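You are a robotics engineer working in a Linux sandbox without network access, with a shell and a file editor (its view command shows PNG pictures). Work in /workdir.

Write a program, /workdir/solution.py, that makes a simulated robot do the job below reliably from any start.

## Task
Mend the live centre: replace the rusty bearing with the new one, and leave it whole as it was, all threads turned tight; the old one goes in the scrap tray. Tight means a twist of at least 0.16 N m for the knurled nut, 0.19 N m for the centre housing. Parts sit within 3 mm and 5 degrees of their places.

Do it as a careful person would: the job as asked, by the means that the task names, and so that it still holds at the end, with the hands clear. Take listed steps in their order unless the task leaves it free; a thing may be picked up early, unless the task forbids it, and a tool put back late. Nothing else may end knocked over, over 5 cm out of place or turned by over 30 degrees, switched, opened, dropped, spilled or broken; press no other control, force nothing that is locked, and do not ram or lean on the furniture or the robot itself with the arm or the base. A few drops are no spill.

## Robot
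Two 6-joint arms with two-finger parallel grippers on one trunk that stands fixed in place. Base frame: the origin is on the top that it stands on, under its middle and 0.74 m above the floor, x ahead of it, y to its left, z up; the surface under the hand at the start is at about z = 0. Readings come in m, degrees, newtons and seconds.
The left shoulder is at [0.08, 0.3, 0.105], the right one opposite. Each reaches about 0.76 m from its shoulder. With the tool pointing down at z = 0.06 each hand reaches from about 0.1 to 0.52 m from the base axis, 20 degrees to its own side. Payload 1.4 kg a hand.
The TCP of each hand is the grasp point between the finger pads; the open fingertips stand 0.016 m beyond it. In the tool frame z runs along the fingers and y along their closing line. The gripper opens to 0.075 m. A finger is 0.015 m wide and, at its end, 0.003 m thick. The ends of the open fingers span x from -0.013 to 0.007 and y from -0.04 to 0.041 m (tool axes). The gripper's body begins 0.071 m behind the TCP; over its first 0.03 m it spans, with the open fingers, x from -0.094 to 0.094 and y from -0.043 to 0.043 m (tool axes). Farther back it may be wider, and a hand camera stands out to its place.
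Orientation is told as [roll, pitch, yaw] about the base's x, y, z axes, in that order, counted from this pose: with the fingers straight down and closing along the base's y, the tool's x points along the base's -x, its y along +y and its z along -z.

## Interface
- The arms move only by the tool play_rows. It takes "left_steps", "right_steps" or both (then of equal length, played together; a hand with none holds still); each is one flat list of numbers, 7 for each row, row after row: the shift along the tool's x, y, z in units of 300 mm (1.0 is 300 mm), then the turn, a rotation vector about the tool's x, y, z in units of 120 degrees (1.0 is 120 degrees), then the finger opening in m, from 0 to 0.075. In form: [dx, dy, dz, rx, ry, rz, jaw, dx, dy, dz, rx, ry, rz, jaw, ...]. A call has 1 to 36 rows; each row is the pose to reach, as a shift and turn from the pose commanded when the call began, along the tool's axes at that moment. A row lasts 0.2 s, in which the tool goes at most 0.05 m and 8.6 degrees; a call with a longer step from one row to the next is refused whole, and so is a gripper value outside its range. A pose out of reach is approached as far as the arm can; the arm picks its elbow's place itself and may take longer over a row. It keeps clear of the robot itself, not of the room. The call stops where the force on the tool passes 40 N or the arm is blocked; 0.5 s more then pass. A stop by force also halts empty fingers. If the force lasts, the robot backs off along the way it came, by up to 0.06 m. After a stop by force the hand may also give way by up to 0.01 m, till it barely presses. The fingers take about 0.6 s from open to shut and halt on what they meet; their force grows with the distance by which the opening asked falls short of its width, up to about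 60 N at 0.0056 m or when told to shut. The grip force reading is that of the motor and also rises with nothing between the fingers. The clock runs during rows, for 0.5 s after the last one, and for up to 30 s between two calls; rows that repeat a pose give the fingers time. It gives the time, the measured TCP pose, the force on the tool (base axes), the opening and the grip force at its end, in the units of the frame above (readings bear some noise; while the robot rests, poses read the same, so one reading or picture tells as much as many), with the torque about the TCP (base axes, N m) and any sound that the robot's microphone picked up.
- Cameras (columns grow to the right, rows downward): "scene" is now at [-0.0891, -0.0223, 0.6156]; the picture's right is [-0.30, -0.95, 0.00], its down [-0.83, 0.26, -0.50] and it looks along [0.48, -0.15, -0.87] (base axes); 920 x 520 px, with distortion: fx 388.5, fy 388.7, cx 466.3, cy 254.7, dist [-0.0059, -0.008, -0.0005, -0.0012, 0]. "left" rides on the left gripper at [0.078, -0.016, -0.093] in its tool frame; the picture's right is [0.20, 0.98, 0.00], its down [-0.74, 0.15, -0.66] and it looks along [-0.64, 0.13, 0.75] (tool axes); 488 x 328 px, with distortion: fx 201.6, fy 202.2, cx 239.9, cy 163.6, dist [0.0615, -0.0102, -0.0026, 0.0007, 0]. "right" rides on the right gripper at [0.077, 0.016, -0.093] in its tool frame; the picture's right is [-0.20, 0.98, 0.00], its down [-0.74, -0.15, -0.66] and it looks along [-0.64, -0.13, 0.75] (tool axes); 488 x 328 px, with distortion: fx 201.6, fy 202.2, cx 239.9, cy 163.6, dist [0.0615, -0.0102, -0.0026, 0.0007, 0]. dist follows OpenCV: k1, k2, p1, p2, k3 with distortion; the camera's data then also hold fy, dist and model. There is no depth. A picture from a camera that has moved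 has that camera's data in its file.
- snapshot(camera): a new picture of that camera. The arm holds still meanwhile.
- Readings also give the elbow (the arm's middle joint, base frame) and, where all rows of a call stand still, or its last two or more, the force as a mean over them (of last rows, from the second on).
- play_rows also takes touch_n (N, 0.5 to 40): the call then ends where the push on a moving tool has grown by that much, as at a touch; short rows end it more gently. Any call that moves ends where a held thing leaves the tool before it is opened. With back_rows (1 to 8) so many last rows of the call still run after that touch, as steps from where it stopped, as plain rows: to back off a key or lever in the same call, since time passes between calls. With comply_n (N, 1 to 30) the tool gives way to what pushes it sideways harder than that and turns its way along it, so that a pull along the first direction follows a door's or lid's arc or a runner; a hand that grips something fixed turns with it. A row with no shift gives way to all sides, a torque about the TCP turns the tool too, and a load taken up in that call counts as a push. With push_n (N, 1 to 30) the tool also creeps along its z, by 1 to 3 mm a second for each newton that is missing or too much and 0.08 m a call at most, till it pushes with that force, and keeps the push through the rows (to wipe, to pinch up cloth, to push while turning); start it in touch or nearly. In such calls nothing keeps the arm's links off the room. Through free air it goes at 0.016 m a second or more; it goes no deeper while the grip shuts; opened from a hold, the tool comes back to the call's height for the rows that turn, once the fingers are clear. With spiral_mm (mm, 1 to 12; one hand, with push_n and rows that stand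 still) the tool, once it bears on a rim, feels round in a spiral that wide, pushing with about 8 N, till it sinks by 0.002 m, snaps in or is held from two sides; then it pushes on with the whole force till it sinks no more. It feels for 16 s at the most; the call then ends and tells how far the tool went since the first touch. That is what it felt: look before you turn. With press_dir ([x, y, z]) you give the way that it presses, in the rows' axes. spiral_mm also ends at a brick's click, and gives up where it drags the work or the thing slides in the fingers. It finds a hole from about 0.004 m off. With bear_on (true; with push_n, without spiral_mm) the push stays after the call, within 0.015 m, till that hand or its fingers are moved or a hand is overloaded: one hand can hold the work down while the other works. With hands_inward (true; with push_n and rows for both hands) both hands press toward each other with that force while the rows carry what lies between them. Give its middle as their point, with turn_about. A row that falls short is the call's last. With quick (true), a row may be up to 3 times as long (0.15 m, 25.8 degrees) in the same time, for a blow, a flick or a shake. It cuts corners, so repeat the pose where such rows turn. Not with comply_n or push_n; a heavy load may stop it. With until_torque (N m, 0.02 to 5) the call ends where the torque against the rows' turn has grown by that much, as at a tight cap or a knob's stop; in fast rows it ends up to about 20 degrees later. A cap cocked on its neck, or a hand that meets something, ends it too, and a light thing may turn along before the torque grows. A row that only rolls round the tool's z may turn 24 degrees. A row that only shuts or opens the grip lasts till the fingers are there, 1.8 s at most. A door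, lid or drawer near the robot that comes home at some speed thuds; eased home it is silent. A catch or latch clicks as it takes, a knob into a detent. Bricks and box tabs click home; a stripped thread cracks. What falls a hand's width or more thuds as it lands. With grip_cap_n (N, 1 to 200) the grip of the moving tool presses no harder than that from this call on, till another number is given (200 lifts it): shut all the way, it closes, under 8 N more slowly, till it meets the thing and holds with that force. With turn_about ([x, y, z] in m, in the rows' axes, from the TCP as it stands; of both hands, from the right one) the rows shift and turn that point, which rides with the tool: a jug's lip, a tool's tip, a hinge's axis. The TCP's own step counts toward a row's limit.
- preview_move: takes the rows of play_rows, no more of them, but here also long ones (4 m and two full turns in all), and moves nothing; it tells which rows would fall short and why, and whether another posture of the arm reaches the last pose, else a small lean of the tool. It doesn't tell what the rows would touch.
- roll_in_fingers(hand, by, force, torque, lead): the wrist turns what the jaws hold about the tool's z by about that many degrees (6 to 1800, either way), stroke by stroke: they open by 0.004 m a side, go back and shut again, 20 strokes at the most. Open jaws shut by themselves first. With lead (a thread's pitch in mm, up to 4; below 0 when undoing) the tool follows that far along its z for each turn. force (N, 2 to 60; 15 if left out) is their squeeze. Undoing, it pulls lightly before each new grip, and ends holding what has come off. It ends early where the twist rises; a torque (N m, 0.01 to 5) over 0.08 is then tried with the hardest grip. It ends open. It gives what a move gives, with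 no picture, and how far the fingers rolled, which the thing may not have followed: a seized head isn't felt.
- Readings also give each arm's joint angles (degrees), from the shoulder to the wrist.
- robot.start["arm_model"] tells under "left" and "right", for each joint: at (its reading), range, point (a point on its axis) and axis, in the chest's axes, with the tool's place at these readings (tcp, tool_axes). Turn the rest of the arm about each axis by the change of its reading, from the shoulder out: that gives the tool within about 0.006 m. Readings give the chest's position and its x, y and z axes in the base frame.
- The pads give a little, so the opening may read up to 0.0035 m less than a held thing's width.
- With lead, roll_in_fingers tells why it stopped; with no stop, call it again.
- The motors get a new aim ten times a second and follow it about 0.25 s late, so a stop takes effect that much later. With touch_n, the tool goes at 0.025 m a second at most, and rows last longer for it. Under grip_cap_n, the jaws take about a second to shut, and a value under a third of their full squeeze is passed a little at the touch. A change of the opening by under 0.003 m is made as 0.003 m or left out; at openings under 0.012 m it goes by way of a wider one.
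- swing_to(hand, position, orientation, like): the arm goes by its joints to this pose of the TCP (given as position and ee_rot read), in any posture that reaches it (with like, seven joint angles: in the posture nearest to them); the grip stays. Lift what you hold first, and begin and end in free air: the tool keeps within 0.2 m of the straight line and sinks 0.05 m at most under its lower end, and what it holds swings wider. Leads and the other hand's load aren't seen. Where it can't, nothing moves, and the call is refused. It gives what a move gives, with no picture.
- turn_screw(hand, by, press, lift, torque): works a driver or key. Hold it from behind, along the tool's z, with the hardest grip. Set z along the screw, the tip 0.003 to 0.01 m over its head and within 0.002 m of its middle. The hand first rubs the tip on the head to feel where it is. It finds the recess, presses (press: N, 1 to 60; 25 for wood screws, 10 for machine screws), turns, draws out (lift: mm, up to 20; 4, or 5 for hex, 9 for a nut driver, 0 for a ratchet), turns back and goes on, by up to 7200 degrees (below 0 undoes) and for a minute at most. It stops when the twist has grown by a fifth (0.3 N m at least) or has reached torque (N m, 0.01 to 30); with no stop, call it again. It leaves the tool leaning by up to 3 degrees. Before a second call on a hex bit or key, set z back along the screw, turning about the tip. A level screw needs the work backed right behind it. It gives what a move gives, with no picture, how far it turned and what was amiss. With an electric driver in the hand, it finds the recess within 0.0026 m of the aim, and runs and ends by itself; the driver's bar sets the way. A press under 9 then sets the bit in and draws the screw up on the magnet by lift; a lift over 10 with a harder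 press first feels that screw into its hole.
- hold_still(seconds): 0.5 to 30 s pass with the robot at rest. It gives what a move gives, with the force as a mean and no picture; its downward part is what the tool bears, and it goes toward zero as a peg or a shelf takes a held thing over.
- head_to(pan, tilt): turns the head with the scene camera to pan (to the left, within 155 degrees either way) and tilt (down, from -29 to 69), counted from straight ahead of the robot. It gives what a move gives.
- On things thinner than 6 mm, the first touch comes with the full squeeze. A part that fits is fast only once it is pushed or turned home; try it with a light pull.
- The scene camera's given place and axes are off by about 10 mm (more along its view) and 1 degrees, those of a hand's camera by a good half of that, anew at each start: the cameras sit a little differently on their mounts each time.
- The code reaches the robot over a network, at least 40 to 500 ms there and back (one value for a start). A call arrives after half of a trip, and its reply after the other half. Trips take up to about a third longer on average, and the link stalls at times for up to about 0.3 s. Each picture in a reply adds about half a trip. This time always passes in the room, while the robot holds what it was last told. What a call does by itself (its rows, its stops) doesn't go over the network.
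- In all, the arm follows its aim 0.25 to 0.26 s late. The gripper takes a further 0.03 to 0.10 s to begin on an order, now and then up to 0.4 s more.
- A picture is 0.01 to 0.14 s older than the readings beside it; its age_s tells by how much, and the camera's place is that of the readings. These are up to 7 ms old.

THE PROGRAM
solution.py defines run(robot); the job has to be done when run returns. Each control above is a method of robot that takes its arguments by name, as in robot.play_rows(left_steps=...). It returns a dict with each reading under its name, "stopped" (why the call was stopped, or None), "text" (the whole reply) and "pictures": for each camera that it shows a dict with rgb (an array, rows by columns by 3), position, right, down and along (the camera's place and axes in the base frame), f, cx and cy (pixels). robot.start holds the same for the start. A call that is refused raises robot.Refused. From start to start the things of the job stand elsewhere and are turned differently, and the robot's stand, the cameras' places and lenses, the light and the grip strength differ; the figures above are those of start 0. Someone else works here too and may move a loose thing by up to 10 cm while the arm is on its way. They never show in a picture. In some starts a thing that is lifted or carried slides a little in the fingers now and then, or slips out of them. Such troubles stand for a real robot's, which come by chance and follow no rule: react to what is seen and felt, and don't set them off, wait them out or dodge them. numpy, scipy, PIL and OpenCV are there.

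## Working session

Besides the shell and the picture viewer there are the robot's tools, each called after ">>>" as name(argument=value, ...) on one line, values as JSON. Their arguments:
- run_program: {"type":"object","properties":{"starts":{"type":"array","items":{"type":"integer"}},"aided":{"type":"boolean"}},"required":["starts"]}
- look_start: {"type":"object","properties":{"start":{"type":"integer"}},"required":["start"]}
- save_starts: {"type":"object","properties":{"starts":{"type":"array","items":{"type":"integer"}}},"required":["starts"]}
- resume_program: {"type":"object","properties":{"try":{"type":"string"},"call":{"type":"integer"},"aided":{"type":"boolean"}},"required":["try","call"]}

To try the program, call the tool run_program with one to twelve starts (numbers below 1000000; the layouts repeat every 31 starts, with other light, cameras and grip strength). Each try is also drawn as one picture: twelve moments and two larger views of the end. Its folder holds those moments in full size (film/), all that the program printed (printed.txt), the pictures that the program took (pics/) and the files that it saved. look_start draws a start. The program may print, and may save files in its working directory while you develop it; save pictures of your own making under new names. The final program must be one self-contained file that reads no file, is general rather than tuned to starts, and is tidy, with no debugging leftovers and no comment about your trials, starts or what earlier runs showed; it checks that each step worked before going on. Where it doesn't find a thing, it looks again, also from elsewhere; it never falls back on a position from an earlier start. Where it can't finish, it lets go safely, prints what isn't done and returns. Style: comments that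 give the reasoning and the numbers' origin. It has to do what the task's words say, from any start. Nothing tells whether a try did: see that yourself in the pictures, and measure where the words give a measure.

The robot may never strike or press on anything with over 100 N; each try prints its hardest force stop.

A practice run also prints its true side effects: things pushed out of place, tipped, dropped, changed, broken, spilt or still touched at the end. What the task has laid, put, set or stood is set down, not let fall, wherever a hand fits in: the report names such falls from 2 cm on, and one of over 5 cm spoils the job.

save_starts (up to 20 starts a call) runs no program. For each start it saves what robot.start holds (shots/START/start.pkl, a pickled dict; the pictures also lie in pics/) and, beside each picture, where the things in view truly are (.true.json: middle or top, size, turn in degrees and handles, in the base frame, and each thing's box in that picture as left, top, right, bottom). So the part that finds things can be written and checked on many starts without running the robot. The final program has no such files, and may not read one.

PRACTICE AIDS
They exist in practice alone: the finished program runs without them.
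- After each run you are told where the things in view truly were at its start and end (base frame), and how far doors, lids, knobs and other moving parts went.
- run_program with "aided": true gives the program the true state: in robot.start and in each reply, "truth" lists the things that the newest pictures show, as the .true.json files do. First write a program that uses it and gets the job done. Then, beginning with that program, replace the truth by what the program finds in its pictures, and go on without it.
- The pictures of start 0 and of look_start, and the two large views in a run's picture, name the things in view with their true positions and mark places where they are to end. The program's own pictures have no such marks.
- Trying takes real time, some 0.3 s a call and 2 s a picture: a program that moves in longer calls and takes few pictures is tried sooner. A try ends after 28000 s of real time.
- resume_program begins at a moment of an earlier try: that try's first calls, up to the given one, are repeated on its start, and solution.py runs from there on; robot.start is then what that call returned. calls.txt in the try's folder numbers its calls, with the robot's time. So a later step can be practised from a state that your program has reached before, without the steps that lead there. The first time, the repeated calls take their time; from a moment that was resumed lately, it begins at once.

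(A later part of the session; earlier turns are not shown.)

```bash
cd /workdir; ls dev dev/src; wc -l dev/src/*; cat dev/src/a_geometry.py dev/src/b_arm.py
```

```text
dev:
__pycache__
aims.py
arm3.py
build.py
dry.py
dset.py
e1.py
e10.py
e2.py
e3.py
e4.py
e5.py
e6.py
e7.py
e8.py
e9.py
ed.py
fing.py
fit_body.py
fit_body2.py
fit_err.py
fixcal.py
hook.py
inject.py
kin.py
kin2.py
lib0.py
lib1.py
lib2.py
logs.py
m1.py
mkset.py
mont.py
replay.py
src
vis0.py
vis1.py
viz.py
x1.py
x10.py
x11.py
x12.py
x2.py
x3.py
x4.py
x5.py
x6.py
x7.py
x8.py
x9.py

dev/src:
a_geometry.py
b_arm.py
c_space.py
d_vision.py
e_things.py
f_bench.py
g_job.py
   154 dev/src/a_geometry.py
   239 dev/src/b_arm.py
   158 dev/src/c_space.py
   242 dev/src/d_vision.py
   232 dev/src/e_things.py
   377 dev/src/f_bench.py
   533 dev/src/g_job.py
  1935 total
"""Mend the live centre: strip it down to the rusty bearing, swap that, and build it up again.

The head camera lays out the table.  One arm does the job, steered by its hand camera: each look
at the fixture corrects the arm's joint offsets, and each loose part is looked at before it is
taken.  Lengths are in m, angles in degrees, unless a comment says otherwise.  A "pose" is
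[x, y, z, yaw, tilt] of the TCP; a positive tilt leans the fingers away from the hand camera.
"""
from dataclasses import dataclass

import cv2
import numpy as np
from scipy.spatial.transform import Rotation

UP = np.array([0.0, 0.0, 1.0])
TOOL_DOWN = np.diag([-1.0, 1.0, -1.0])      # the tool's axes where ee_rot reads zero
RANDOM = np.random.default_rng(0)


class Trouble(Exception):
    """A step did not work out."""


class Missed(Trouble):
    """The fingers shut on less than the part."""


# ---------------------------------------------------------------- geometry

def sind(a):
    return np.sin(np.radians(a))


def cosd(a):
    return np.cos(np.radians(a))


def atand(y, x):
    return np.degrees(np.arctan2(y, x))


def wrap(a):
    return (a + 180) % 360 - 180


def norm(v):
    return np.linalg.norm(v, axis=-1)


def stack(*columns):
    return np.stack(np.broadcast_arrays(*columns), -1).astype(float)


def lattice(*axes):
    """All combinations of the given values, one to a row."""
    return stack(*np.meshgrid(*axes, indexing="ij")).reshape(-1, len(axes))


def about(axis, angle):
    """Rotation matrices about x (0), y (1) or z (2)."""
    i, j = (axis + 1) % 3, (axis + 2) % 3
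    R = np.zeros(np.shape(angle) + (3, 3))
    R[..., axis, axis] = 1
    R[..., i, i] = R[..., j, j] = cosd(angle)
    R[..., j, i] = sind(angle)
    R[..., i, j] = -sind(angle)
    return R


def frame(p, R=np.eye(3)):
    M = np.zeros(np.broadcast_shapes(np.shape(p)[:-1], R.shape[:-2]) + (4, 4))
    M[..., :3, :3], M[..., :3, 3], M[..., 3, 3] = R, p, 1
    return M


def inverse(M):
    return np.linalg.inv(M)


def apply(M, points):
    return points @ np.swapaxes(M[..., :3, :3], -1, -2) + M[..., None, :3, 3]


def nudge(x):
    """The frame of a shift and a rotation vector (radians)."""
    return frame(x[..., :3], Rotation.from_rotvec(x[..., 3:]).as_matrix())


def nudge_of(M):
    return np.concatenate([M[..., :3, 3], Rotation.from_matrix(M[..., :3, :3]).as_rotvec()], -1)


def tool_frame(pose):
    return frame(pose[..., :3], about(2, pose[..., 3]) @ about(1, -pose[..., 4]) @ TOOL_DOWN)


def pose_of(M):
    return np.r_[M[:3, 3], atand(-M[0, 1], M[1, 1]), atand(-M[2, 0], -M[2, 2])]


def moved(pose, by=(0, 0, 0), yaw=0):
    return pose + np.r_[by, yaw, 0]


class Chain:
    """Closed-form kinematics of one arm, from robot.start["arm_model"].

    Joints 2 to 4 bend in the upright plane that joint 1 turns; 5 and 6 cross in the wrist.
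    The left arm's angles are mirrored so that one set of formulas serves both.
    """
    REAL = [0, 1, 3, 4, 5, 6]               # the third of the seven readings is no joint
    MIDDLE = np.array([0, 0, 0, 0, 90, 0])

    def __init__(self, model, chest):
        points = np.array(model["point"])[self.REAL] + chest
        axes = np.array(model["axis"])[self.REAL]
        self.sign = np.where([1, 0, 0, 0, 1, 1], axes[0, 2], 1)
        self.limits = np.sort(self.mirror(np.array(model["range"])[self.REAL].T), 0)
        wrist = points[5] + axes[5] * ((points[4] - points[5]) @ axes[5])
        self.base = np.r_[points[0, :2], points[1, 2]]
        self.out = norm(points[1] - self.base)
        self.links = norm(np.diff([*points[1:4], wrist], axis=0))
        at = self.mirror(np.array(model["at"])[self.REAL])
        forearm = points[3] - points[2]
        self.crook = at[1] + at[2] - atand(norm(forearm[:2]), forearm[2])
        self.hand = np.array(model["tool_axes"]) @ (np.array(model["tcp"]) + chest - wrist)

    def mirror(self, q):
        return (q - self.MIDDLE) * self.sign + self.MIDDLE

    def skeleton(self, q):
        """Shoulder, elbow, end of the forearm and wrist."""
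        lean = np.cumsum(q[..., 1:4], -1) - [0, self.crook, 0]
        sums = np.triu(np.ones((4, 4)))[1:] * self.links[:, None]
        r = self.out + sind(lean) @ sums
        return self.base + stack(r * cosd(q[..., :1]), r * sind(q[..., :1]), cosd(lean) @ sums)

    def forward(self, q):
        R = (about(2, q[..., 0]) @ about(1, q[..., 1:4].sum(-1) - 180) @ about(0, 90 - q[..., 4])
             @ about(2, -q[..., 5]) @ TOOL_DOWN)
        return frame(self.skeleton(q)[..., 3, :] + R @ self.hand, R)

    def joints(self, M):
        """The elbow-up angles for these tool frames; a stretched arm where they are too far."""
        upper, fore, last = self.links
        wrist = M[..., :3, 3] - M[..., :3, :3] @ self.hand - self.base
        turn = atand(wrist[..., 1], wrist[..., 0])
        R = about(2, -turn) @ M[..., :3, :3] @ TOOL_DOWN
        lean = 180 + atand(R[..., 0, 2], R[..., 2, 2])
        r = norm(wrist[..., :2]) - self.out - last * sind(lean)
        z = wrist[..., 2] - last * cosd(lean)
        bend = np.degrees(np.arccos(np.clip((r * r + z * z - upper ** 2 - fore ** 2) / (2 * upper * fore), -1, 1)))
        shoulder = atand(r, z) - atand(fore * sind(bend), upper + fore * cosd(bend))
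        return stack(turn, shoulder, bend + self.crook, lean - shoulder - bend - self.crook,
                     90 + np.degrees(np.arcsin(R[..., 1, 2])), -atand(R[..., 1, 0], R[..., 1, 1]))
from a_geometry import *


# ---------------------------------------------------------------- one arm

class Arm:
    """Moves one arm along poses, making up for its soft joints.

    The tool truly is where it would be with `error` added to the model: six joint offsets, a shift
    of the base and two tilts of it.  Each look at the fixture improves that estimate, as in a
    Kalman filter with the mean `steady` and the covariance `doubt`.
    """
    # A joint gives way by its torque over STIFFNESS (N m / rad), and friction leaves it short of
    # its aim by SHORTFALL (going up, going down).  Both are ratios of aims to readings.
    STIFFNESS = np.array([80, 80, 80, 10, 10, 10.0])
    SHORTFALL = np.array([[0.55, 1.1, 0.9, 1.25, 1.0, 1.05], [-0.55, -1.3, -1.0, -1.15, -1.0, -1.05]])
    PLAY = np.array([0.27, 0.07, 0.03, 0.13, 0.15, 0.15])   # a link trails its motor so far, by the hand camera
    # The usual error and its spread: "2 to 6 degrees" in all, most of it in the light wrist.
    USUAL = np.array([0, 0.4, 0.4, 0, -0.6, 0, 0, 0, 0, -0.2, -0.8])
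    SPREAD = np.array([0.6, 0.7, 0.7, 2.6, 1.4, 3.2, 0.03, 0.03, 0.03, 0.35, 0.35])
    DRIFT = np.array([0.15, 0.2, 0.2, 0.35, 0.3, 0.5, 0.0003, 0.0003, 0.0003, 0.02, 0.02])    # from look to look
    SHY = np.array([[1.0], [-1.0]])         # an aim right at a joint's end counts as out of reach
    SPAN = 0.053                            # the opening round the widest ring

    def __init__(self, robot, side):
        self.robot, self.side = robot, side
        self.chain = Chain(robot.start["arm_model"][side], np.array(robot.start["chest position"]))
        self.base = self.chain.base[:2]
        self.error, self.steady, self.doubt, self.calibrated = self.USUAL, self.USUAL, np.diag(self.SPREAD ** 2), False
        self.trust_middle()
        self.shortfall = self.SHORTFALL.copy()
        self.berth, self.barred = 0.0, []   # more room to its own body, and the poses that taught it
        self.span = self.SPAN               # the opening that its room is reckoned with
        self.whim = 0.0                     # the yaw it prefers, counted from its own line
        self.load = 0.0                     # weight in the fingers, N
        self.held = self.grasp = None       # the part in the fingers, and its frame in the tool's
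        self.taken = self.pinch = None      # that frame as it was taken; the opening when it was last seen
        self.at_shaft = False               # what it holds is round the shaft or right over it
        self.camera = self.told_camera = None   # the camera's frame in the tool's: true, and as told
        self.camera_share = 0.0             # how much of the fingers' outline bears that out
        self.table = None                   # the table's colour in that camera
        self.aim, self.adrift = None, True  # the commanded joint angles; whether they are only a guess
        self.read(robot.start)
        self.jaw = min(self.opening, 0.075)

    def read(self, reply):
        def reading(name):
            return np.array(reply[f"{self.side}_{name}"], float)
        R = Rotation.from_euler("xyz", reading("ee_rot"), degrees=True).as_matrix() @ TOOL_DOWN
        # The angles and the pose are rounded separately, so their mean is finer than either.
        self.take_in((self.chain.mirror(reading("joint angles")[Chain.REAL]) + self.chain.joints(frame(reading("position"), R))) / 2)
        self.opening, self.stopped = float(reading("opening")), reply.get("stopped") or ""

    def take_in(self, motors):
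        self.q = motors if self.aim is None else motors - self.PLAY * np.tanh((self.aim - motors) / 0.4)

    def footing(self, error):
        foot = frame(np.r_[self.base, 0])
        return foot @ frame(error[..., 6:9], about(0, error[..., 9]) @ about(1, error[..., 10])) @ inverse(foot)

    def placed(self, readings, error):
        """The tool's true frames at these readings."""
        return self.footing(error) @ self.chain.forward(readings + error[..., :6])

    def trust_middle(self):
        """In the middle of its reach the hand is only "some millimetres" off, so the errors cancel there."""
        middle = np.r_[self.base + [0.34, 0], 0.12, 0, 0]
        steps = np.r_[np.zeros((1, 11)), np.diag(0.01 * self.SPREAD)]
        off = self.placed(self.chain.joints(tool_frame(middle)), self.steady + steps)[:, :3, 3] - middle[:3]
        slopes = (off[1:] - off[0]).T / (0.01 * self.SPREAD)
        gain = self.doubt @ slopes.T @ np.linalg.inv(slopes @ self.doubt @ slopes.T + 0.003 ** 2 * np.eye(3))
        self.error = self.steady = self.steady + gain @ ([-0.001, 0, 0.002] - off[0])
        self.doubt = self.doubt - gain @ slopes @ self.doubt

    def learn(self, error, before, after):
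        """Takes in the error that a look gave, with its covariances before and after the look."""
        gain = self.doubt @ np.linalg.inv(before)
        self.steady, self.doubt = self.steady + gain @ (error - self.steady), self.doubt - gain @ (before - after) @ gain.T
        self.error, self.calibrated = error, True

    @property
    def tool(self):
        return self.placed(self.q, self.error)

    @property
    def pose(self):
        return pose_of(self.tool)

    def bearing_to(self, point):
        return atand(point[..., 1] - self.base[1], point[..., 0] - self.base[0])

    def joints(self, poses):
        """The readings at these poses.  Up high joint 4 runs out, and the tool leans outward as it must."""
        M = inverse(self.footing(self.error)) @ tool_frame(poses)
        for _ in range(6):
            q = self.chain.joints(M) - self.error[:6]
            excess = np.clip(q[..., 3] - self.chain.limits[1, 3] + 2.5, 0, 25)
            if excess.max() < 0.3:
                break
            M[..., :3, :3] = about(2, q[..., 0]) @ about(1, -excess) @ about(2, -q[..., 0]) @ M[..., :3, :3]
        return q

    def sag(self, q, load):
        z = self.chain.forward(q + np.r_[np.zeros((1, 6)), 0.01 * np.eye(6)])[:, 2, 3]
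        return np.degrees(load * (z[1:] - z[0]) / np.radians(0.01) / self.STIFFNESS)

    def play(self, aims, jaws, **options):
        """Sends joint aims as rows; tells whether they ran to their end."""
        M = self.chain.forward(np.r_[[self.aim], aims])
        steps = nudge_of(inverse(M[:-1]) @ M[1:])
        # Quick rows may be 0.15 m and 25.8 degrees long; a row that is split comes out a little longer.
        sizes = np.maximum(norm(steps[:, :3]) / 0.12, norm(steps[:, 3:]) / np.radians(25))
        parts = np.where(sizes < 1, 1, 1.3 * sizes + 1).astype(int)
        aims = np.vstack([np.linspace(a, b, n + 1)[1:] for a, b, n in zip([self.aim, *aims], aims, parts)])
        jaws = np.repeat(np.broadcast_to(jaws, len(parts)), parts)
        for first in range(0, len(aims), 36):
            some = slice(first, first + 36)
            rows = nudge_of(inverse(self.chain.forward(self.aim)) @ self.chain.forward(aims[some]))
            rows = np.c_[rows[:, :3] / 0.3, rows[:, 3:] / np.radians(120), jaws[some]]
            reply = self.robot.play_rows(**{self.side + "_steps": rows.ravel().tolist()}, quick=True, **options)
            done = not (reply["stopped"] or "as far as the arm can" in reply["text"])
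            self.aim, self.jaw = aims[some][-1] if done else None, jaws[some][-1]
            self.read(reply)
            if not done:
                self.load *= "left the tool" not in self.stopped
                if "would meet" in reply["text"]:
                    self.balk(aims[-1])
                return False
        return True

    def balk(self, aim):
        """The robot keeps wider of its own body than was reckoned; such a pose is avoided from now on."""
        self.berth = min(self.berth + 0.003, 0.009)
        self.barred.append(pose_of(self.placed(aim, self.error)))
        if norm(self.pose[:3] - self.barred[-1][:3]) > 0.02:     # an aim leads the hand by up to 1 cm
            raise Trouble("the arm would meet the robot's own body")

    def anchor(self):
        """Rows count from the commanded pose; this makes it known by commanding the present one."""
        self.aim = np.clip(self.q + self.sag(self.q, self.load), *self.chain.limits + self.SHY)
        M, like = self.chain.forward(self.aim), np.zeros(7)
        like[Chain.REAL] = self.chain.mirror(self.aim)
        angles = Rotation.from_matrix(M[:3, :3] @ TOOL_DOWN).as_euler("xyz", degrees=True)
        try:
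            self.read(self.robot.swing_to(hand=self.side, position=M[:3, 3].tolist(),
                                          orientation=angles.tolist(), like=like.tolist()))
            self.adrift = False
        except self.robot.Refused:          # too near its own body: right to a degree until the next move
            self.adrift = True

    def follow(self, poses, **options):
        return self.steer(self.joints(np.array(poses)), **options)

    def steer(self, goals, jaw=None, rest=0, load=None, learn=0.0, **options):
        """One row to a set of angles, and `rest` more at the last; each joint is led by its shortfall."""
        def band(q, weight):                # friction grows with the load on shoulder and elbow
            return self.shortfall + np.outer([0.4, -0.4], np.abs(self.sag(q, weight)) * [0, 1, 1, 0, 0, 0])
        if self.aim is None or self.adrift:
            self.anchor()
        load = self.load if load is None else load
        lead = np.clip(self.aim - self.q - self.sag(self.q, self.load), *band(self.q, self.load)[::-1])
        last, way, aims = self.q.copy(), np.zeros(6), []
        for q in goals:
            going = np.abs(q - last) > 0.06
            way[going], last[going] = np.sign(q - last)[going], q[going]
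            up, down = band(q, load)
            aims.append(q + np.select([way > 0, way < 0], [up, down], lead) + self.sag(q, load))
        self.load = load
        aims = np.clip(aims, *self.chain.limits + self.SHY)
        # The fingers move in rows of their own, which last until they are there.
        rows = [(self.aim, self.jaw)]
        for aim, opening in zip(aims, np.broadcast_to(self.jaw if jaw is None else jaw, len(aims))):
            rows += [(rows[-1][0], opening)] * int(abs(opening - rows[-1][1]) > 1e-4) + [(aim, opening)]
        done = self.play(*map(np.array, zip(*rows[1:], *rows[-1:] * rest)), **options)
        if done and learn:
            for j in np.flatnonzero(way):
                self.shortfall[int(way[j] < 0), j] += learn * np.clip(goals[-1, j] - self.q[j], -0.8, 0.8)
            self.shortfall = np.clip(self.shortfall, self.SHORTFALL - 1.2, self.SHORTFALL + 1.2)
        return done

    def line(self, pose, step=0.02, **options):
        here = self.pose
        change = pose - here
        change[3] = wrap(change[3])
        n = int(max(norm(change[:3]) / step, norm(change[3:]) / 12)) + 1
        shares = np.r_[np.arange(1, n), [n - 0.25] * (n > 1), n] / n    # a short last row ends gently
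        return self.follow(here + shares[:, None] * change, **options)

    def settle(self, pose, within=0.002):
        """Goes to a pose in free air; the joints stick and slip, so it may take a few goes."""
        for _ in range(3):
            if norm(self.pose[:3] - pose[:3]) > within:
                self.line(pose, rest=2, learn=0.3)

    def plumb(self, point, target, beyond):
        """Lowers a point of the tool through a target just below it, to within about 0.6 mm.

        Only the light wrist joints aim, always arriving from the same side.  Then only the shoulder
        moves, which near its own height goes straight down, while friction holds all the others.
        """
        wrist, shoulder, usual = np.array([0, 0, 0, 1, 1, 0]), np.array([0, 1, 0, 0, 0, 0]), self.shortfall.copy()
        for tries_left in range(5, -1, -1):
            at = apply(self.placed(self.q + np.r_[np.zeros((1, 6)), 0.01 * np.eye(6)], self.error), point[None])[:, 0]
            slopes = (at[1:] - at[0]).T / 0.01
            turn = np.linalg.pinv(slopes * (wrist + shoulder)) @ (target - at[0])
            say("  plumb miss", (slopes @ (turn * wrist) * 1000)[:2], "over", round((at[0, 2] - target[2]) * 1000, 1))  #DEV
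            if norm(slopes @ (turn * wrist)) < 0.0006 or not tries_left:
                break
            self.steer(self.q + wrist * (turn.clip(-2.5, 2.5) - [[1.5], [1.5], [0.4], [0]]), rest=1, learn=0.7)
        check_held(self)  #DEV
        self.steer(self.q + shoulder * (turn - beyond / slopes[2, 1]) * np.linspace(0, 1, 5)[1:, None], rest=1)
        self.shortfall = usual

    def touch_down(self, pose, beyond=0.014):
        """Lowers to a pose and on until something bears the hand; gives the height over the pose."""
        for depth in np.arange(0.005, beyond, 0.004):
            self.line(moved(pose, -depth * UP), step=0.008, rest=1)
            over = self.pose[2] - pose[2]
            if over + depth > 0.003:        # in free air the hand ends within 2 mm of its aim
                break
        say(f"  touch: over {over*1000:.1f} depth {depth*1000:.0f} side {(self.pose-pose)[:2]*1000}")  #DEV
        return over

    def grip(self, jaw, **options):
        """Stops pushing, then moves the fingers."""
        self.follow([self.pose] * 2, jaw=[self.jaw, jaw], **options)

    def shut_on(self, part, force):
        self.grip(0.0, grip_cap_n=force)
        if not self.has(part):
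            raise (Missed if self.opening < part.width else Trouble)(f"the fingers shut to {self.opening * 1000:.0f} mm, which is not its width")

    def has(self, part, slid=False):
        """The pads give by about 1 mm; a tapered part gets narrower as it slides out."""
        return self.jaw == 0 and -0.002 - slid * part.taper < self.opening + 0.001 - part.width < 0.002

    @property
    def held_at(self):
        return (self.tool @ self.grasp)[:3, 3]
```

```bash
cd /workdir; cat dev/src/c_space.py dev/src/d_vision.py
```

```text
from b_arm import *


# ---------------------------------------------------------------- keeping clear

# Balls [x, y, z, radius] in the tool frame that cover the half-open fingers with their long heels,
# the gripper's body, the camera on its rod and the wrist (from the cameras' pictures of the hand).
# This is the right hand; the left one is its mirror image.
HAND = np.array([[x, side * y, z, r] for x, y, z, r in [
    (-0.002, 0.026, 0.010, 0.006), (-0.010, 0.026, -0.010, 0.015), (-0.036, 0.032, -0.038, 0.020),
    (-0.008, 0.038, -0.052, 0.020), (-0.072, 0.035, -0.056, 0.021), (-0.068, 0.016, -0.088, 0.027),
    (-0.016, 0.018, -0.080, 0.026)] for side in (-1, 1)]
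    + [[-0.044, 0, -0.125, 0.032], [-0.044, 0, -0.170, 0.036], [0.086, 0.016, -0.103, 0.018], [0.04, 0.008, -0.112, 0.012]])
BULKY = np.flatnonzero(HAND[:, 2] < -0.05)  # the balls that must also stay off the table
ALONG_LINKS = np.maximum(0, 1 - np.abs(np.arange(0.5, 2.1, 0.25)[:, None] - np.arange(4)))
AMPLE = 0.03                                # more room than this is not sought


def block(at, half=(0, 0), radius=0.0, top=0.0, yaw=0.0, lean=0.0, bottom=-1.0):
    """An obstacle: an upright box with rounded sides, whose front (-y) may lean back."""
    return np.array([at[0], at[1], yaw, *half, radius, bottom, top, lean])


# The robot's fixed parts.  The mast leans back over its round base; a foot blocks up to its pedestal's top.
MAST = [block((0, 0), radius=0.05, top=0.051), block((-0.054, 0), (0, 0.088), 0.028, 0.8, 90, 21.5)]
FOOT, FOOT_TOP = (0.035, 0.100), 0.058
# The robot keeps wider of itself than the balls would.  To about 5 mm, preview_move keeps these corners
# of the shut fingers, the gripper and the camera out of the shapes in self_clearance.
CORNERS = np.array([[x, side * y, z] for side in (-1, 1) for x, y, z in [
    (15, 5, -5), (0, 16, -5), (-54, 15, -11), (9, 21, -35), (-29, 23, -35), (9, 31, -61), (-32, 35, -61), (-91, 38, -61)]]
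    + [[-103, 32, -66], [-110, -18, -80], [0, 47, -75], [0, -47, -75], [110, 13, -134], [95, 38, -119], [88, 4, -110]]) / 1000


def distances(points, blocks):
    """From each point (last axis but one) to each block (last axis)."""
    x, y, yaw, half_x, half_y, radius, bottom, top, lean = np.array(blocks, np.float32).T
    points = points.astype(np.float32)
    dx, dy, z = points[..., :1] - x, points[..., 1:2] - y, points[..., 2:]
    u, v = np.abs(dx * cosd(yaw) + dy * sind(yaw)) - half_x, dy * cosd(yaw) - dx * sind(yaw)
    v = np.maximum(v - half_y, z * sind(lean) - (v + half_y) * cosd(lean))
    beside = np.hypot(np.maximum(u, 0), np.maximum(v, 0)) - radius
    return np.hypot(np.maximum(beside, 0), np.maximum(np.maximum(z - top, bottom - z), 0))


def spread(arm, points, fingers, by):
    """This arm's own set of points of the right hand, with the first ones moved apart by so much."""
    points = points.copy()
    points[:fingers, 1] += np.sign(points[:fingers, 1]) * by / 2
    points[:, 1] *= -np.sign(arm.base[1])
    return points


def self_clearance(arm, q):
    """The hand's room to the mast, the feet, the shoulders and its own upper arm."""
    corners, bones = apply(arm.chain.forward(q), spread(arm, CORNERS, 16, arm.span)), arm.chain.skeleton(q)
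    off, upper = corners - bones[..., :1, :], bones[..., 1:2, :] - bones[..., :1, :]
    along = np.clip((off * upper).sum(-1, keepdims=True) / arm.chain.links[0] ** 2, 0, 1)
    from_foot = stack(corners[..., 0], np.abs(corners[..., 1]), corners[..., 2]) - np.r_[np.abs(arm.base), 0]
    beyond = np.abs(from_foot) - [*FOOT, 0.076]
    return np.minimum.reduce([norm(beyond.clip(min=0)) + beyond.max(-1).clip(max=0) - 0.001, norm(from_foot - 0.099 * UP) - 0.064,
                              norm(off - along * upper) - 0.045, distances(corners, MAST).min(-1)]).min(-1) - arm.berth


def body(arm, q):
    """The centres and radii of the balls that cover the arm and what it holds."""
    balls = spread(arm, HAND, 10, arm.span - arm.SPAN)
    if arm.held:
        balls = np.vstack([balls, np.c_[apply(arm.grasp, arm.held.balls[:, :3]), arm.held.balls[:, 3]]])
    bones = arm.chain.skeleton(q)
    # The motor of joint 5 stands out from the wrist, square to the last link.
    motor = bones[..., 3, :] + 0.85 * np.cross(bones[..., 3, :] - bones[..., 2, :], about(2, q[..., 0])[..., 1])
    centres = np.concatenate([apply(arm.chain.forward(q), balls[:, :3]), ALONG_LINKS @ bones, motor[..., None, :]], -2)
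    return centres, np.r_[balls[:, 3], [0.04] * (len(ALONG_LINKS) + 1)]


def clearance(arm, poses, blocks, give=90):
    """The least room round the arm at each pose; -1 if out of reach or leaning by `give` to reach."""
    readings = arm.joints(poses)
    tool = arm.placed(readings, arm.error)
    q = arm.chain.joints(tool)
    centres, radii = body(arm, q)
    room = (distances(centres, blocks).min(-1) - radii).min(-1)
    over_table = (centres[..., 2] - radii)[..., BULKY].min(-1)
    able = ((readings > arm.chain.limits[0] + 1.8) & (readings < arm.chain.limits[1] - 1.8)).all(-1)
    able &= readings[..., 2] > arm.chain.crook + 15     # a straight elbow cannot place the hand
    able &= (tool * tool_frame(poses))[..., :3, 2].sum(-1) > cosd(give)
    # The robot refuses by its readings, but bumps where it truly is.
    return np.where(able, np.minimum.reduce([room, over_table, self_clearance(arm, readings), self_clearance(arm, q)]), -1)


def placing(point, in_tool, yaw, tilt):
    """The poses that put a point of the tool frame at a point of the world."""
    R = tool_frame(stack(0, 0, 0, yaw, tilt))[..., :3, :3]
    return stack(*np.moveaxis(point - R @ in_tool, -1, 0), yaw, tilt)


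def stances(arm, points, in_tool, blocks, tilts=(0,), yaws=np.arange(-110, 111, 5), give=3, tilted=0, in_view=False):
    """For each set of points (last axes: n by 3), the best [yaw, tilt] to visit them, and its room.

    At each point the hand may be `tilted` by so much more.  With `in_view`, the camera should see
    the first point from the last.
    """
    yaw, tilt = lattice(yaws, tilts).T
    absolute = arm.bearing_to(points[..., :1, :]) + yaw
    poses = placing(points[..., None, :, :], in_tool, absolute[..., None], tilt[:, None] + tilted)
    room = clearance(arm, poses, blocks, give).min(-1)
    # With room enough, an upright hand in line with the arm is the most exact.
    score = np.minimum(room, AMPLE) + 2 * np.minimum(room, 0.01) - 4e-5 * np.abs(yaw - arm.whim) - 4e-4 * np.abs(tilt - tilts[0])
    if in_view:
        eyes = apply(tool_frame(poses[..., -1, :]), HAND[-2:-1, :3])[..., 0, :]
        score += distances(np.linspace(points[..., :1, :], eyes, 9)[2:-1], blocks).min((0, -1)).clip(max=0.018)
    for bad in arm.barred:
        score -= 0.02 * ((norm(poses[..., :3] - bad[:3]) < 0.04) & (norm(wrap(poses[..., 3:] - bad[3:]) * [1, 2.5]) < 22)).any(-1)
    best = np.argmax(score, -1)[..., None]
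    return stack(*(np.take_along_axis(np.broadcast_to(v, room.shape), best, -1)[..., 0] for v in (absolute, tilt, room)))


def route(arm, goal, blocks, pace=1.0, keep_tilt=False):
    """Rows of poses from here to the goal by way of two corners, found by random search."""
    ahead = arm.chain.limits[:, 0].mean()

    def polar(pose):
        bearing = wrap(arm.bearing_to(pose) - ahead) + ahead
        return np.array([bearing, norm(pose[:2] - arm.base), pose[2], wrap(pose[3] - bearing), pose[4]])

    def paths(corners, n):
        knots = np.concatenate([np.broadcast_to(ends[:1], (len(corners), 1, 5)), corners,
                                np.broadcast_to(ends[1:], (len(corners), 1, 5))], 1)
        weights = np.maximum(0, 1 - np.abs(np.linspace(0, 3, 3 * n + 1)[:, None] - np.arange(4)))
        bearing, r, z, yaw, tilt = np.moveaxis(weights @ knots, -1, 0)
        poses = stack(arm.base[0] + r * cosd(bearing), arm.base[1] + r * sind(bearing), z, yaw + bearing, tilt)
        room = clearance(arm, poses, blocks, 4 if keep_tilt else 90)
        steps = np.diff(poses, axis=1)
        # A row goes 0.055 m or 16 degrees in the open, less where it is tight.
        slow = np.clip(AMPLE / np.maximum(room[:, 1:], 1e-4), 1, 2.5)
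        return poses, room, np.maximum(norm(steps[..., :3]) / 0.055, norm(steps[..., 3:]) / 16) * slow

    ends = np.array([polar(arm.pose), polar(goal)])
    best = np.linspace(*ends, 4)[1:3]
    spread = np.array([12, 0.05, 0.04, 30, 0 if keep_tilt else 8])
    tries = np.array([best] + [np.c_[ends[:, :2], np.maximum(ends[:, 2], z), ends[:, 3:]] for z in np.arange(0.06, 0.36, 0.03)])
    for scale in (1, 1.5, 0.6, 0.3, 2, 1, 0.5, 0.25):
        poses, room, rows = paths(tries, 10)
        floor = np.minimum(poses[:, 0, 2], poses[:, -1, 2])[:, None].clip(max=0.05)
        lack = np.maximum(1 - room / AMPLE, 0).clip(max=3) + 50 * np.maximum(floor - poses[..., 2], 0)
        k = np.argmin(rows.sum(1) + (3 * lack[:, 1:] ** 2 * (rows + 0.1)).sum(1))
        best, least = tries[k], min(room[k, 0], room[k, -1], AMPLE)
        if room[k].min() > least - 0.002 and (k == 0 or scale < 1) or room[k].min() > least / 2 and scale < 0.5:
            break
        tries = best + RANDOM.normal(size=(120, 2, 5)) * spread * scale
        tries[0] = best
    poses, room, rows = (v[0] for v in paths(best[None], 30))
    if room.min() < min(room[0], room[-1], 0.002) - 0.002 or room[-1] < -0.5:
        raise Trouble("there is no clear way for the arm")
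    clock = np.r_[0, np.cumsum(rows + 1e-6)] / pace
    n = int(clock[-1]) + 2
    speed = np.minimum(np.minimum(np.arange(n) + 1, n - np.arange(n) - 0.3), 2)     # eased at both ends
    return stack(*(np.interp(np.cumsum(speed) / speed.sum() * clock[-1], clock, column) for column in poses.T))
from c_space import *


# ---------------------------------------------------------------- seeing

# What an outline point expects: any change, a darker or a lighter inside, bare table outside,
# or the thing's own hue inside.
ANY, DARK, LIGHT, TABLE, HUE = 0, 1, -1, 2, 3
# A tint is the log of a colour over the table's, as lightness, red against blue, and green.
# Taken so, it is the same under every light and colour cast.
TINT_AXES = np.array([[1 / 3, 1 / 3, 1 / 3], [1, 0, -1], [-0.5, 1, -0.5]], np.float32)


def likeness(tints, tint, slack):
    return np.exp(-0.5 * (((tints - np.float32(tint)) / np.float32(slack)) ** 2).sum(-1))


class View:
    """A picture with the frame of its camera."""

    def __init__(self, picture):
        axes, _, turn = np.linalg.svd(np.array([picture[k] for k in ("right", "down", "along")], float).T)
        self.frame = frame(np.array(picture["position"], float), axes @ turn)
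        self.focal = np.array([picture["f"], picture.get("fy", picture["f"])])
        self.centre = np.array([picture["cx"], picture["cy"]])
        self.lens = picture.get("dist", [0] * 5)
        self.rgb = cv2.GaussianBlur(picture["rgb"].astype(np.float32), (0, 0), 0.6)
        self.tints = np.log(cv2.GaussianBlur(self.rgb, (0, 0), 0.6) + 8) @ TINT_AXES.T
        self.layers = np.dstack([self.tints, np.zeros_like(self.tints[..., 0])])    # fourth: is it table?
        self.open = np.ones(self.rgb.shape[:2], np.float32)                         # 0 behind the hand

    def pixels(self, points):
        """Where points of the camera's frame show."""
        depth = np.maximum(points[..., 2], 1e-3)
        x, y = points[..., 0] / depth, points[..., 1] / depth
        k1, k2, p1, p2, k3 = self.lens
        r = np.minimum(x * x + y * y, 3)
        gain = 1 + r * (k1 + r * (k2 + r * k3))
        return stack(x * gain + 2 * p1 * x * y + p2 * (r + 2 * x * x),
                     y * gain + 2 * p2 * x * y + p1 * (r + 2 * y * y)) * self.focal + self.centre

    def project(self, points):
        return self.pixels(apply(inverse(self.frame), points))

    def sample(self, image, pixels):
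        flat = pixels.reshape(-1, 2).astype(np.float32)
        rows = np.resize(flat, (len(flat) // 1000 + 1, 1000, 2))    # remap wants a picture's shape
        values = cv2.remap(image, rows, None, cv2.INTER_LINEAR, borderMode=cv2.BORDER_CONSTANT)
        return values.reshape(-1, *image.shape[2:])[:len(flat)].reshape(pixels.shape[:-1] + image.shape[2:])

    def shows(self, pixels):
        return self.sample(cv2.erode(self.open, np.ones((5, 5)), borderValue=0), pixels) > 0.5

    def hide(self, points):
        """Marks the hull of these points of the camera's frame as hidden."""
        cv2.fillConvexPoly(self.open, cv2.convexHull(self.pixels(points).clip(-4e3, 4e3).astype(np.int32)), 0)

    def learn_table(self, points, usual=None):
        """Takes the table's colour from points of which most lie on it; too few leave the usual one."""
        pixels = self.project(points)
        pixels = pixels[self.shows(pixels)][:150]
        self.table = np.median(self.sample(self.tints, pixels), 0) if len(pixels) > 15 or usual is None else usual
        self.layers[..., :3] = self.tints - self.table
        self.layers[..., 3] = likeness(self.layers[..., :3], (-0.15, -0.01, 0), (0.55, 0.10, 0.055))

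    def outline(self, placed, edges):
        """The pixels of outline points and their outward normals in the picture."""
        at, along, out = (self.pixels(apply(placed, edges[:, :3] + 1e-4 * step))
                          for step in (0, edges[:, 3:6], edges[:, 6:9]))
        normal = (along - at)[..., ::-1] * [1, -1]
        normal *= (np.sign(((out - at) * normal).sum(-1)) / (norm(normal) + 1e-12))[..., None]
        return at, normal

    def nearest_edges(self, at, normal, kind, hue, reach):
        """How many pixels along each normal the best edge lies, and how strong it is."""
        t = np.arange(-reach - 1, reach + 1.01, 0.5)
        line, beside = at[:, None] + normal[:, None] * t[:, None], (normal[:, ::-1] * [1, -1])[:, None]
        profile = sum(self.sample(self.rgb, line + k * beside) for k in (-1, 0, 1)) / 3
        slope, t, kind = profile[:, 2:] - profile[:, :-2], t[2:-2], kind[:, None]
        rise = np.select([np.abs(kind) == 1, kind == HUE], [kind * slope.mean(-1), -slope @ (hue @ TINT_AXES)], np.sqrt((slope ** 2).mean(-1)))
        before, peak, after = rise[:, :-2], rise[:, 1:-1], rise[:, 2:]
        merit = np.sqrt(np.maximum(peak, 0)) * np.exp(-(t / reach) ** 2) * (peak >= before) * (peak > after)
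        best = np.arange(len(at)), merit.argmax(1)
        shift = t[best[1]] + 0.25 * (before - after)[best] / np.minimum((before - 2 * peak + after)[best], -1e-6)
        found = (merit[best] > 0) & (peak[best] > 2.5)                  # grain stays below 2.5 grey levels
        return np.where(found, shift, 0), np.where(found, peak[best], 0)


def straight(a, b, out, n, kind, margin=0.08):
    """Outline points, as rows of place, direction, outward direction and kind."""
    a, b = np.array(a, float), np.array(b, float)
    return np.c_[a + (b - a) * np.linspace(margin, 1 - margin, n)[:, None], np.tile([*(b - a) / norm(b - a), *out, kind], (n, 1))]


def circle(radius, z, n, first=0, last=None):
    angles = np.linspace(first, first + 360 - 360 / n if last is None else last, n)
    return stack(radius * cosd(angles), radius * sind(angles), z)


def arc(radius, z, first, last, n, kind, out=(1, 0)):
    radial = circle(1, 0, n, first, last)
    return np.c_[radial * radius + z * UP, np.cross(UP, radial), radial * out[0] + UP * out[1], np.full(n, kind)]


def flanks(eye, radius, bottom, top, n, kind):
    angle = np.degrees(np.arccos(radius / max(norm(eye[:2]), radius)))
    return np.vstack([straight(e * radius + UP * bottom, e * radius + UP * top, e, n, kind)
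                      for e in circle(1, 0, 2, -angle, angle)])


def box_outline(eye, half, top, bottom, n, kind):
    """Against its ground a box shows the lower edges of its near sides and the upper of the others."""
    sides = []
    for k, out in enumerate(circle(1, 0, 4)):
        middle = out * half[k % 2] + UP * (bottom if eye @ out > half[k % 2] else top)
        along = np.cross(UP, out) * half[1 - k % 2]
        sides.append(straight(middle - along, middle + along, out, n, kind))
    return np.vstack(sides)


def unhidden(edges, eye, blocks):
    rays = edges[:, None, :3] + (eye - edges[:, None, :3]) * np.linspace(0.02, 0.6, 30)[:, None]
    return edges[distances(rays, blocks).min((1, 2)) > 0]


@dataclass
class Shape:
    """How a thing looks: its outline as seen from an eye point, and spots of a known tint."""
    outline: callable
    spots: np.ndarray = None
    tint: tuple = (0, 0, 0)
    slack: tuple = (0.5, 0.3, 0.15)
    round: bool = False

    @property
    def hue(self):
        return np.r_[0, self.tint[1:]] / max(norm(self.tint[1:]), 1e-6)

    def facing(self, placed):
        """A round thing's frame is turned so that its x points to the camera."""
        if not self.round:
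            return placed
        eye = -(placed[..., None, :3, 3] @ placed[..., :3, :3])[..., 0, :]
        return placed @ frame(np.zeros(3), about(2, atand(eye[..., 1], eye[..., 0])))


@dataclass
class Match:
    values: np.ndarray
    doubt: np.ndarray
    outline: float                          # the share of the outline that lies on an edge
    contrast: float                         # 1 if all of it parts the colours that it should
    colour: float                           # 1 if all spots have the right tint

    def __str__(self):  #DEV
        return f"[{self.merit:.2f}: o{self.outline:.2f} c{self.contrast:.2f} t{self.colour:.2f}] {np.round(self.values, 4).tolist()}"  #DEV
  #DEV
    @property
    def merit(self):
        return min(self.outline, 1.5 * self.contrast, 2 * self.colour)


def colour_score(view, shape, placed):
    if shape.spots is None:
        return np.ones(placed.shape[:-2])
    pixels = view.pixels(apply(placed, shape.spots))
    shown = view.shows(pixels)
    like = likeness(view.sample(view.layers, pixels)[..., :3], shape.tint, shape.slack)
    return (like * shown).sum(-1) / np.maximum(shown.sum(-1), len(shape.spots) / 2)


def contrast_score(view, shape, edges, placed, gap):
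    at, normal = view.outline(placed, edges)
    step = view.sample(view.layers, at + gap * normal) - view.sample(view.layers, at - gap * normal)
    kind, shown = edges[:, 9], view.shows(at)
    score = np.select([kind == TABLE, kind == ANY, kind == HUE],
                      [step[..., 3] / 0.8, norm(step[..., :3]) / 0.5, -step[..., :3] @ shape.hue / (0.55 * norm(shape.tint[1:]) + 1e-6)],
                      kind * step[..., 0] / 0.5)
    return (score.clip(-1, 1) * shown).sum(-1) / np.maximum(shown.sum(-1), len(edges) / 2)


def match(view, shape, place, guess, doubt, gap=3.0, tries=600):
    """Fits a shape to the picture; place(values) gives its frames in the camera's.

    A random search within the doubt (a covariance, or deviations) finds it to a pixel or two;
    least squares on the nearest edges, weighed against the guess, then settles it.
    """
    doubt = np.diag(np.square(doubt)) if np.ndim(doubt) == 1 else doubt
    values, trust, root = np.array(guess, float), np.linalg.inv(doubt), np.linalg.cholesky(doubt)

    def edges_at(values):
        return shape.outline(inverse(shape.facing(place(values)))[:3, 3])

    for scale, share in ((1.3, 1), (0.5, 0.8), (0.2, 0.6)):
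        some = values + scale * RANDOM.normal(size=(int(tries * share ** 2), len(values))) @ root.T
        some[0] = values
        placed = shape.facing(place(some))
        score = contrast_score(view, shape, edges_at(values), placed, max(gap * share, 1.3)) + 0.5 * colour_score(view, shape, placed)
        values = some[np.argmax(score - 0.006 * ((some - guess) @ trust * (some - guess)).sum(1))]
    for reach in (gap + 0.5, gap, 2, 1.5, 1.5):
        edges = edges_at(values)
        at, normal = view.outline(shape.facing(place(values)), edges)
        shown = view.shows(at)
        shift, strength = view.nearest_edges(at, normal, edges[:, 9], shape.hue, reach)
        # Neighbours err alike, so an outline counts as 40 points good to half a pixel.
        weight = shown * np.minimum(strength / 10, 1) / (1 + (shift / (0.25 * reach + 0.1)) ** 2) * 40 / len(edges) / 0.25
        steps = 1e-3 * np.sqrt(np.diag(doubt))
        shifted = view.pixels(apply(shape.facing(place(values + np.diag(steps))), edges[:, :3]))
        slopes = ((shifted - at) * normal).sum(-1) / steps[:, None]
        after = np.linalg.inv(slopes * weight @ slopes.T + trust)
        values = values + after @ (slopes * weight @ shift - trust @ (values - guess))
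    placed, on_edge = shape.facing(place(values)), (np.abs(shift) < 0.8) & (strength > 0) & shown
    view.drawn = getattr(view, "drawn", []) + [(at[shown], on_edge[shown])]  #DEV
    return Match(values, after, on_edge.sum() / max(shown.sum(), len(edges) / 2),
                 float(contrast_score(view, shape, edges, placed, gap)), float(colour_score(view, shape, placed)))


def standing(view):
    """place() for things that stand upright at [x, y, z, yaw]."""
    return lambda v: inverse(view.frame) @ frame(v[..., :3], about(2, v[..., 3]))


def sweep(view, shape, places, doubt, gap=2.0, keep=3):
    """The best match among many [x, y, z, yaw]; they are sifted by colour, then by outline."""
    place, edges = standing(view), shape.outline(np.array([0.2 * shape.round, 0, 0.5]))
    ground = edges[edges[:, 9] == TABLE][::3]
    ground = ground[:, :3] + (0.006 + 1.5 * doubt[0]) * ground[:, 6:9] if len(ground) else shape.spots * [2.3, 2.3, 0]

    def sift(some):
        placed = shape.facing(place(some))
        return colour_score(view, shape, placed) * view.sample(view.layers[..., 3], view.pixels(apply(placed, ground))).mean(-1)

    colour = np.concatenate([sift(some) for some in np.array_split(places, len(places) // 20000 + 1)])
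    order = np.argsort(-colour)[:2000]
    places = places[order]
    score = contrast_score(view, shape, edges, shape.facing(place(places)), gap + 0.5) + colour[order]
    matches = []
    for _ in range(keep):
        best = places[np.argmax(score)]
        matches.append(match(view, shape, place, best, doubt, gap, tries=300))
        score[norm(places[:, :2] - best[:2]) < 0.02] = -9
    return max(matches, key=lambda m: m.outline + m.contrast + 2 * m.colour)
```

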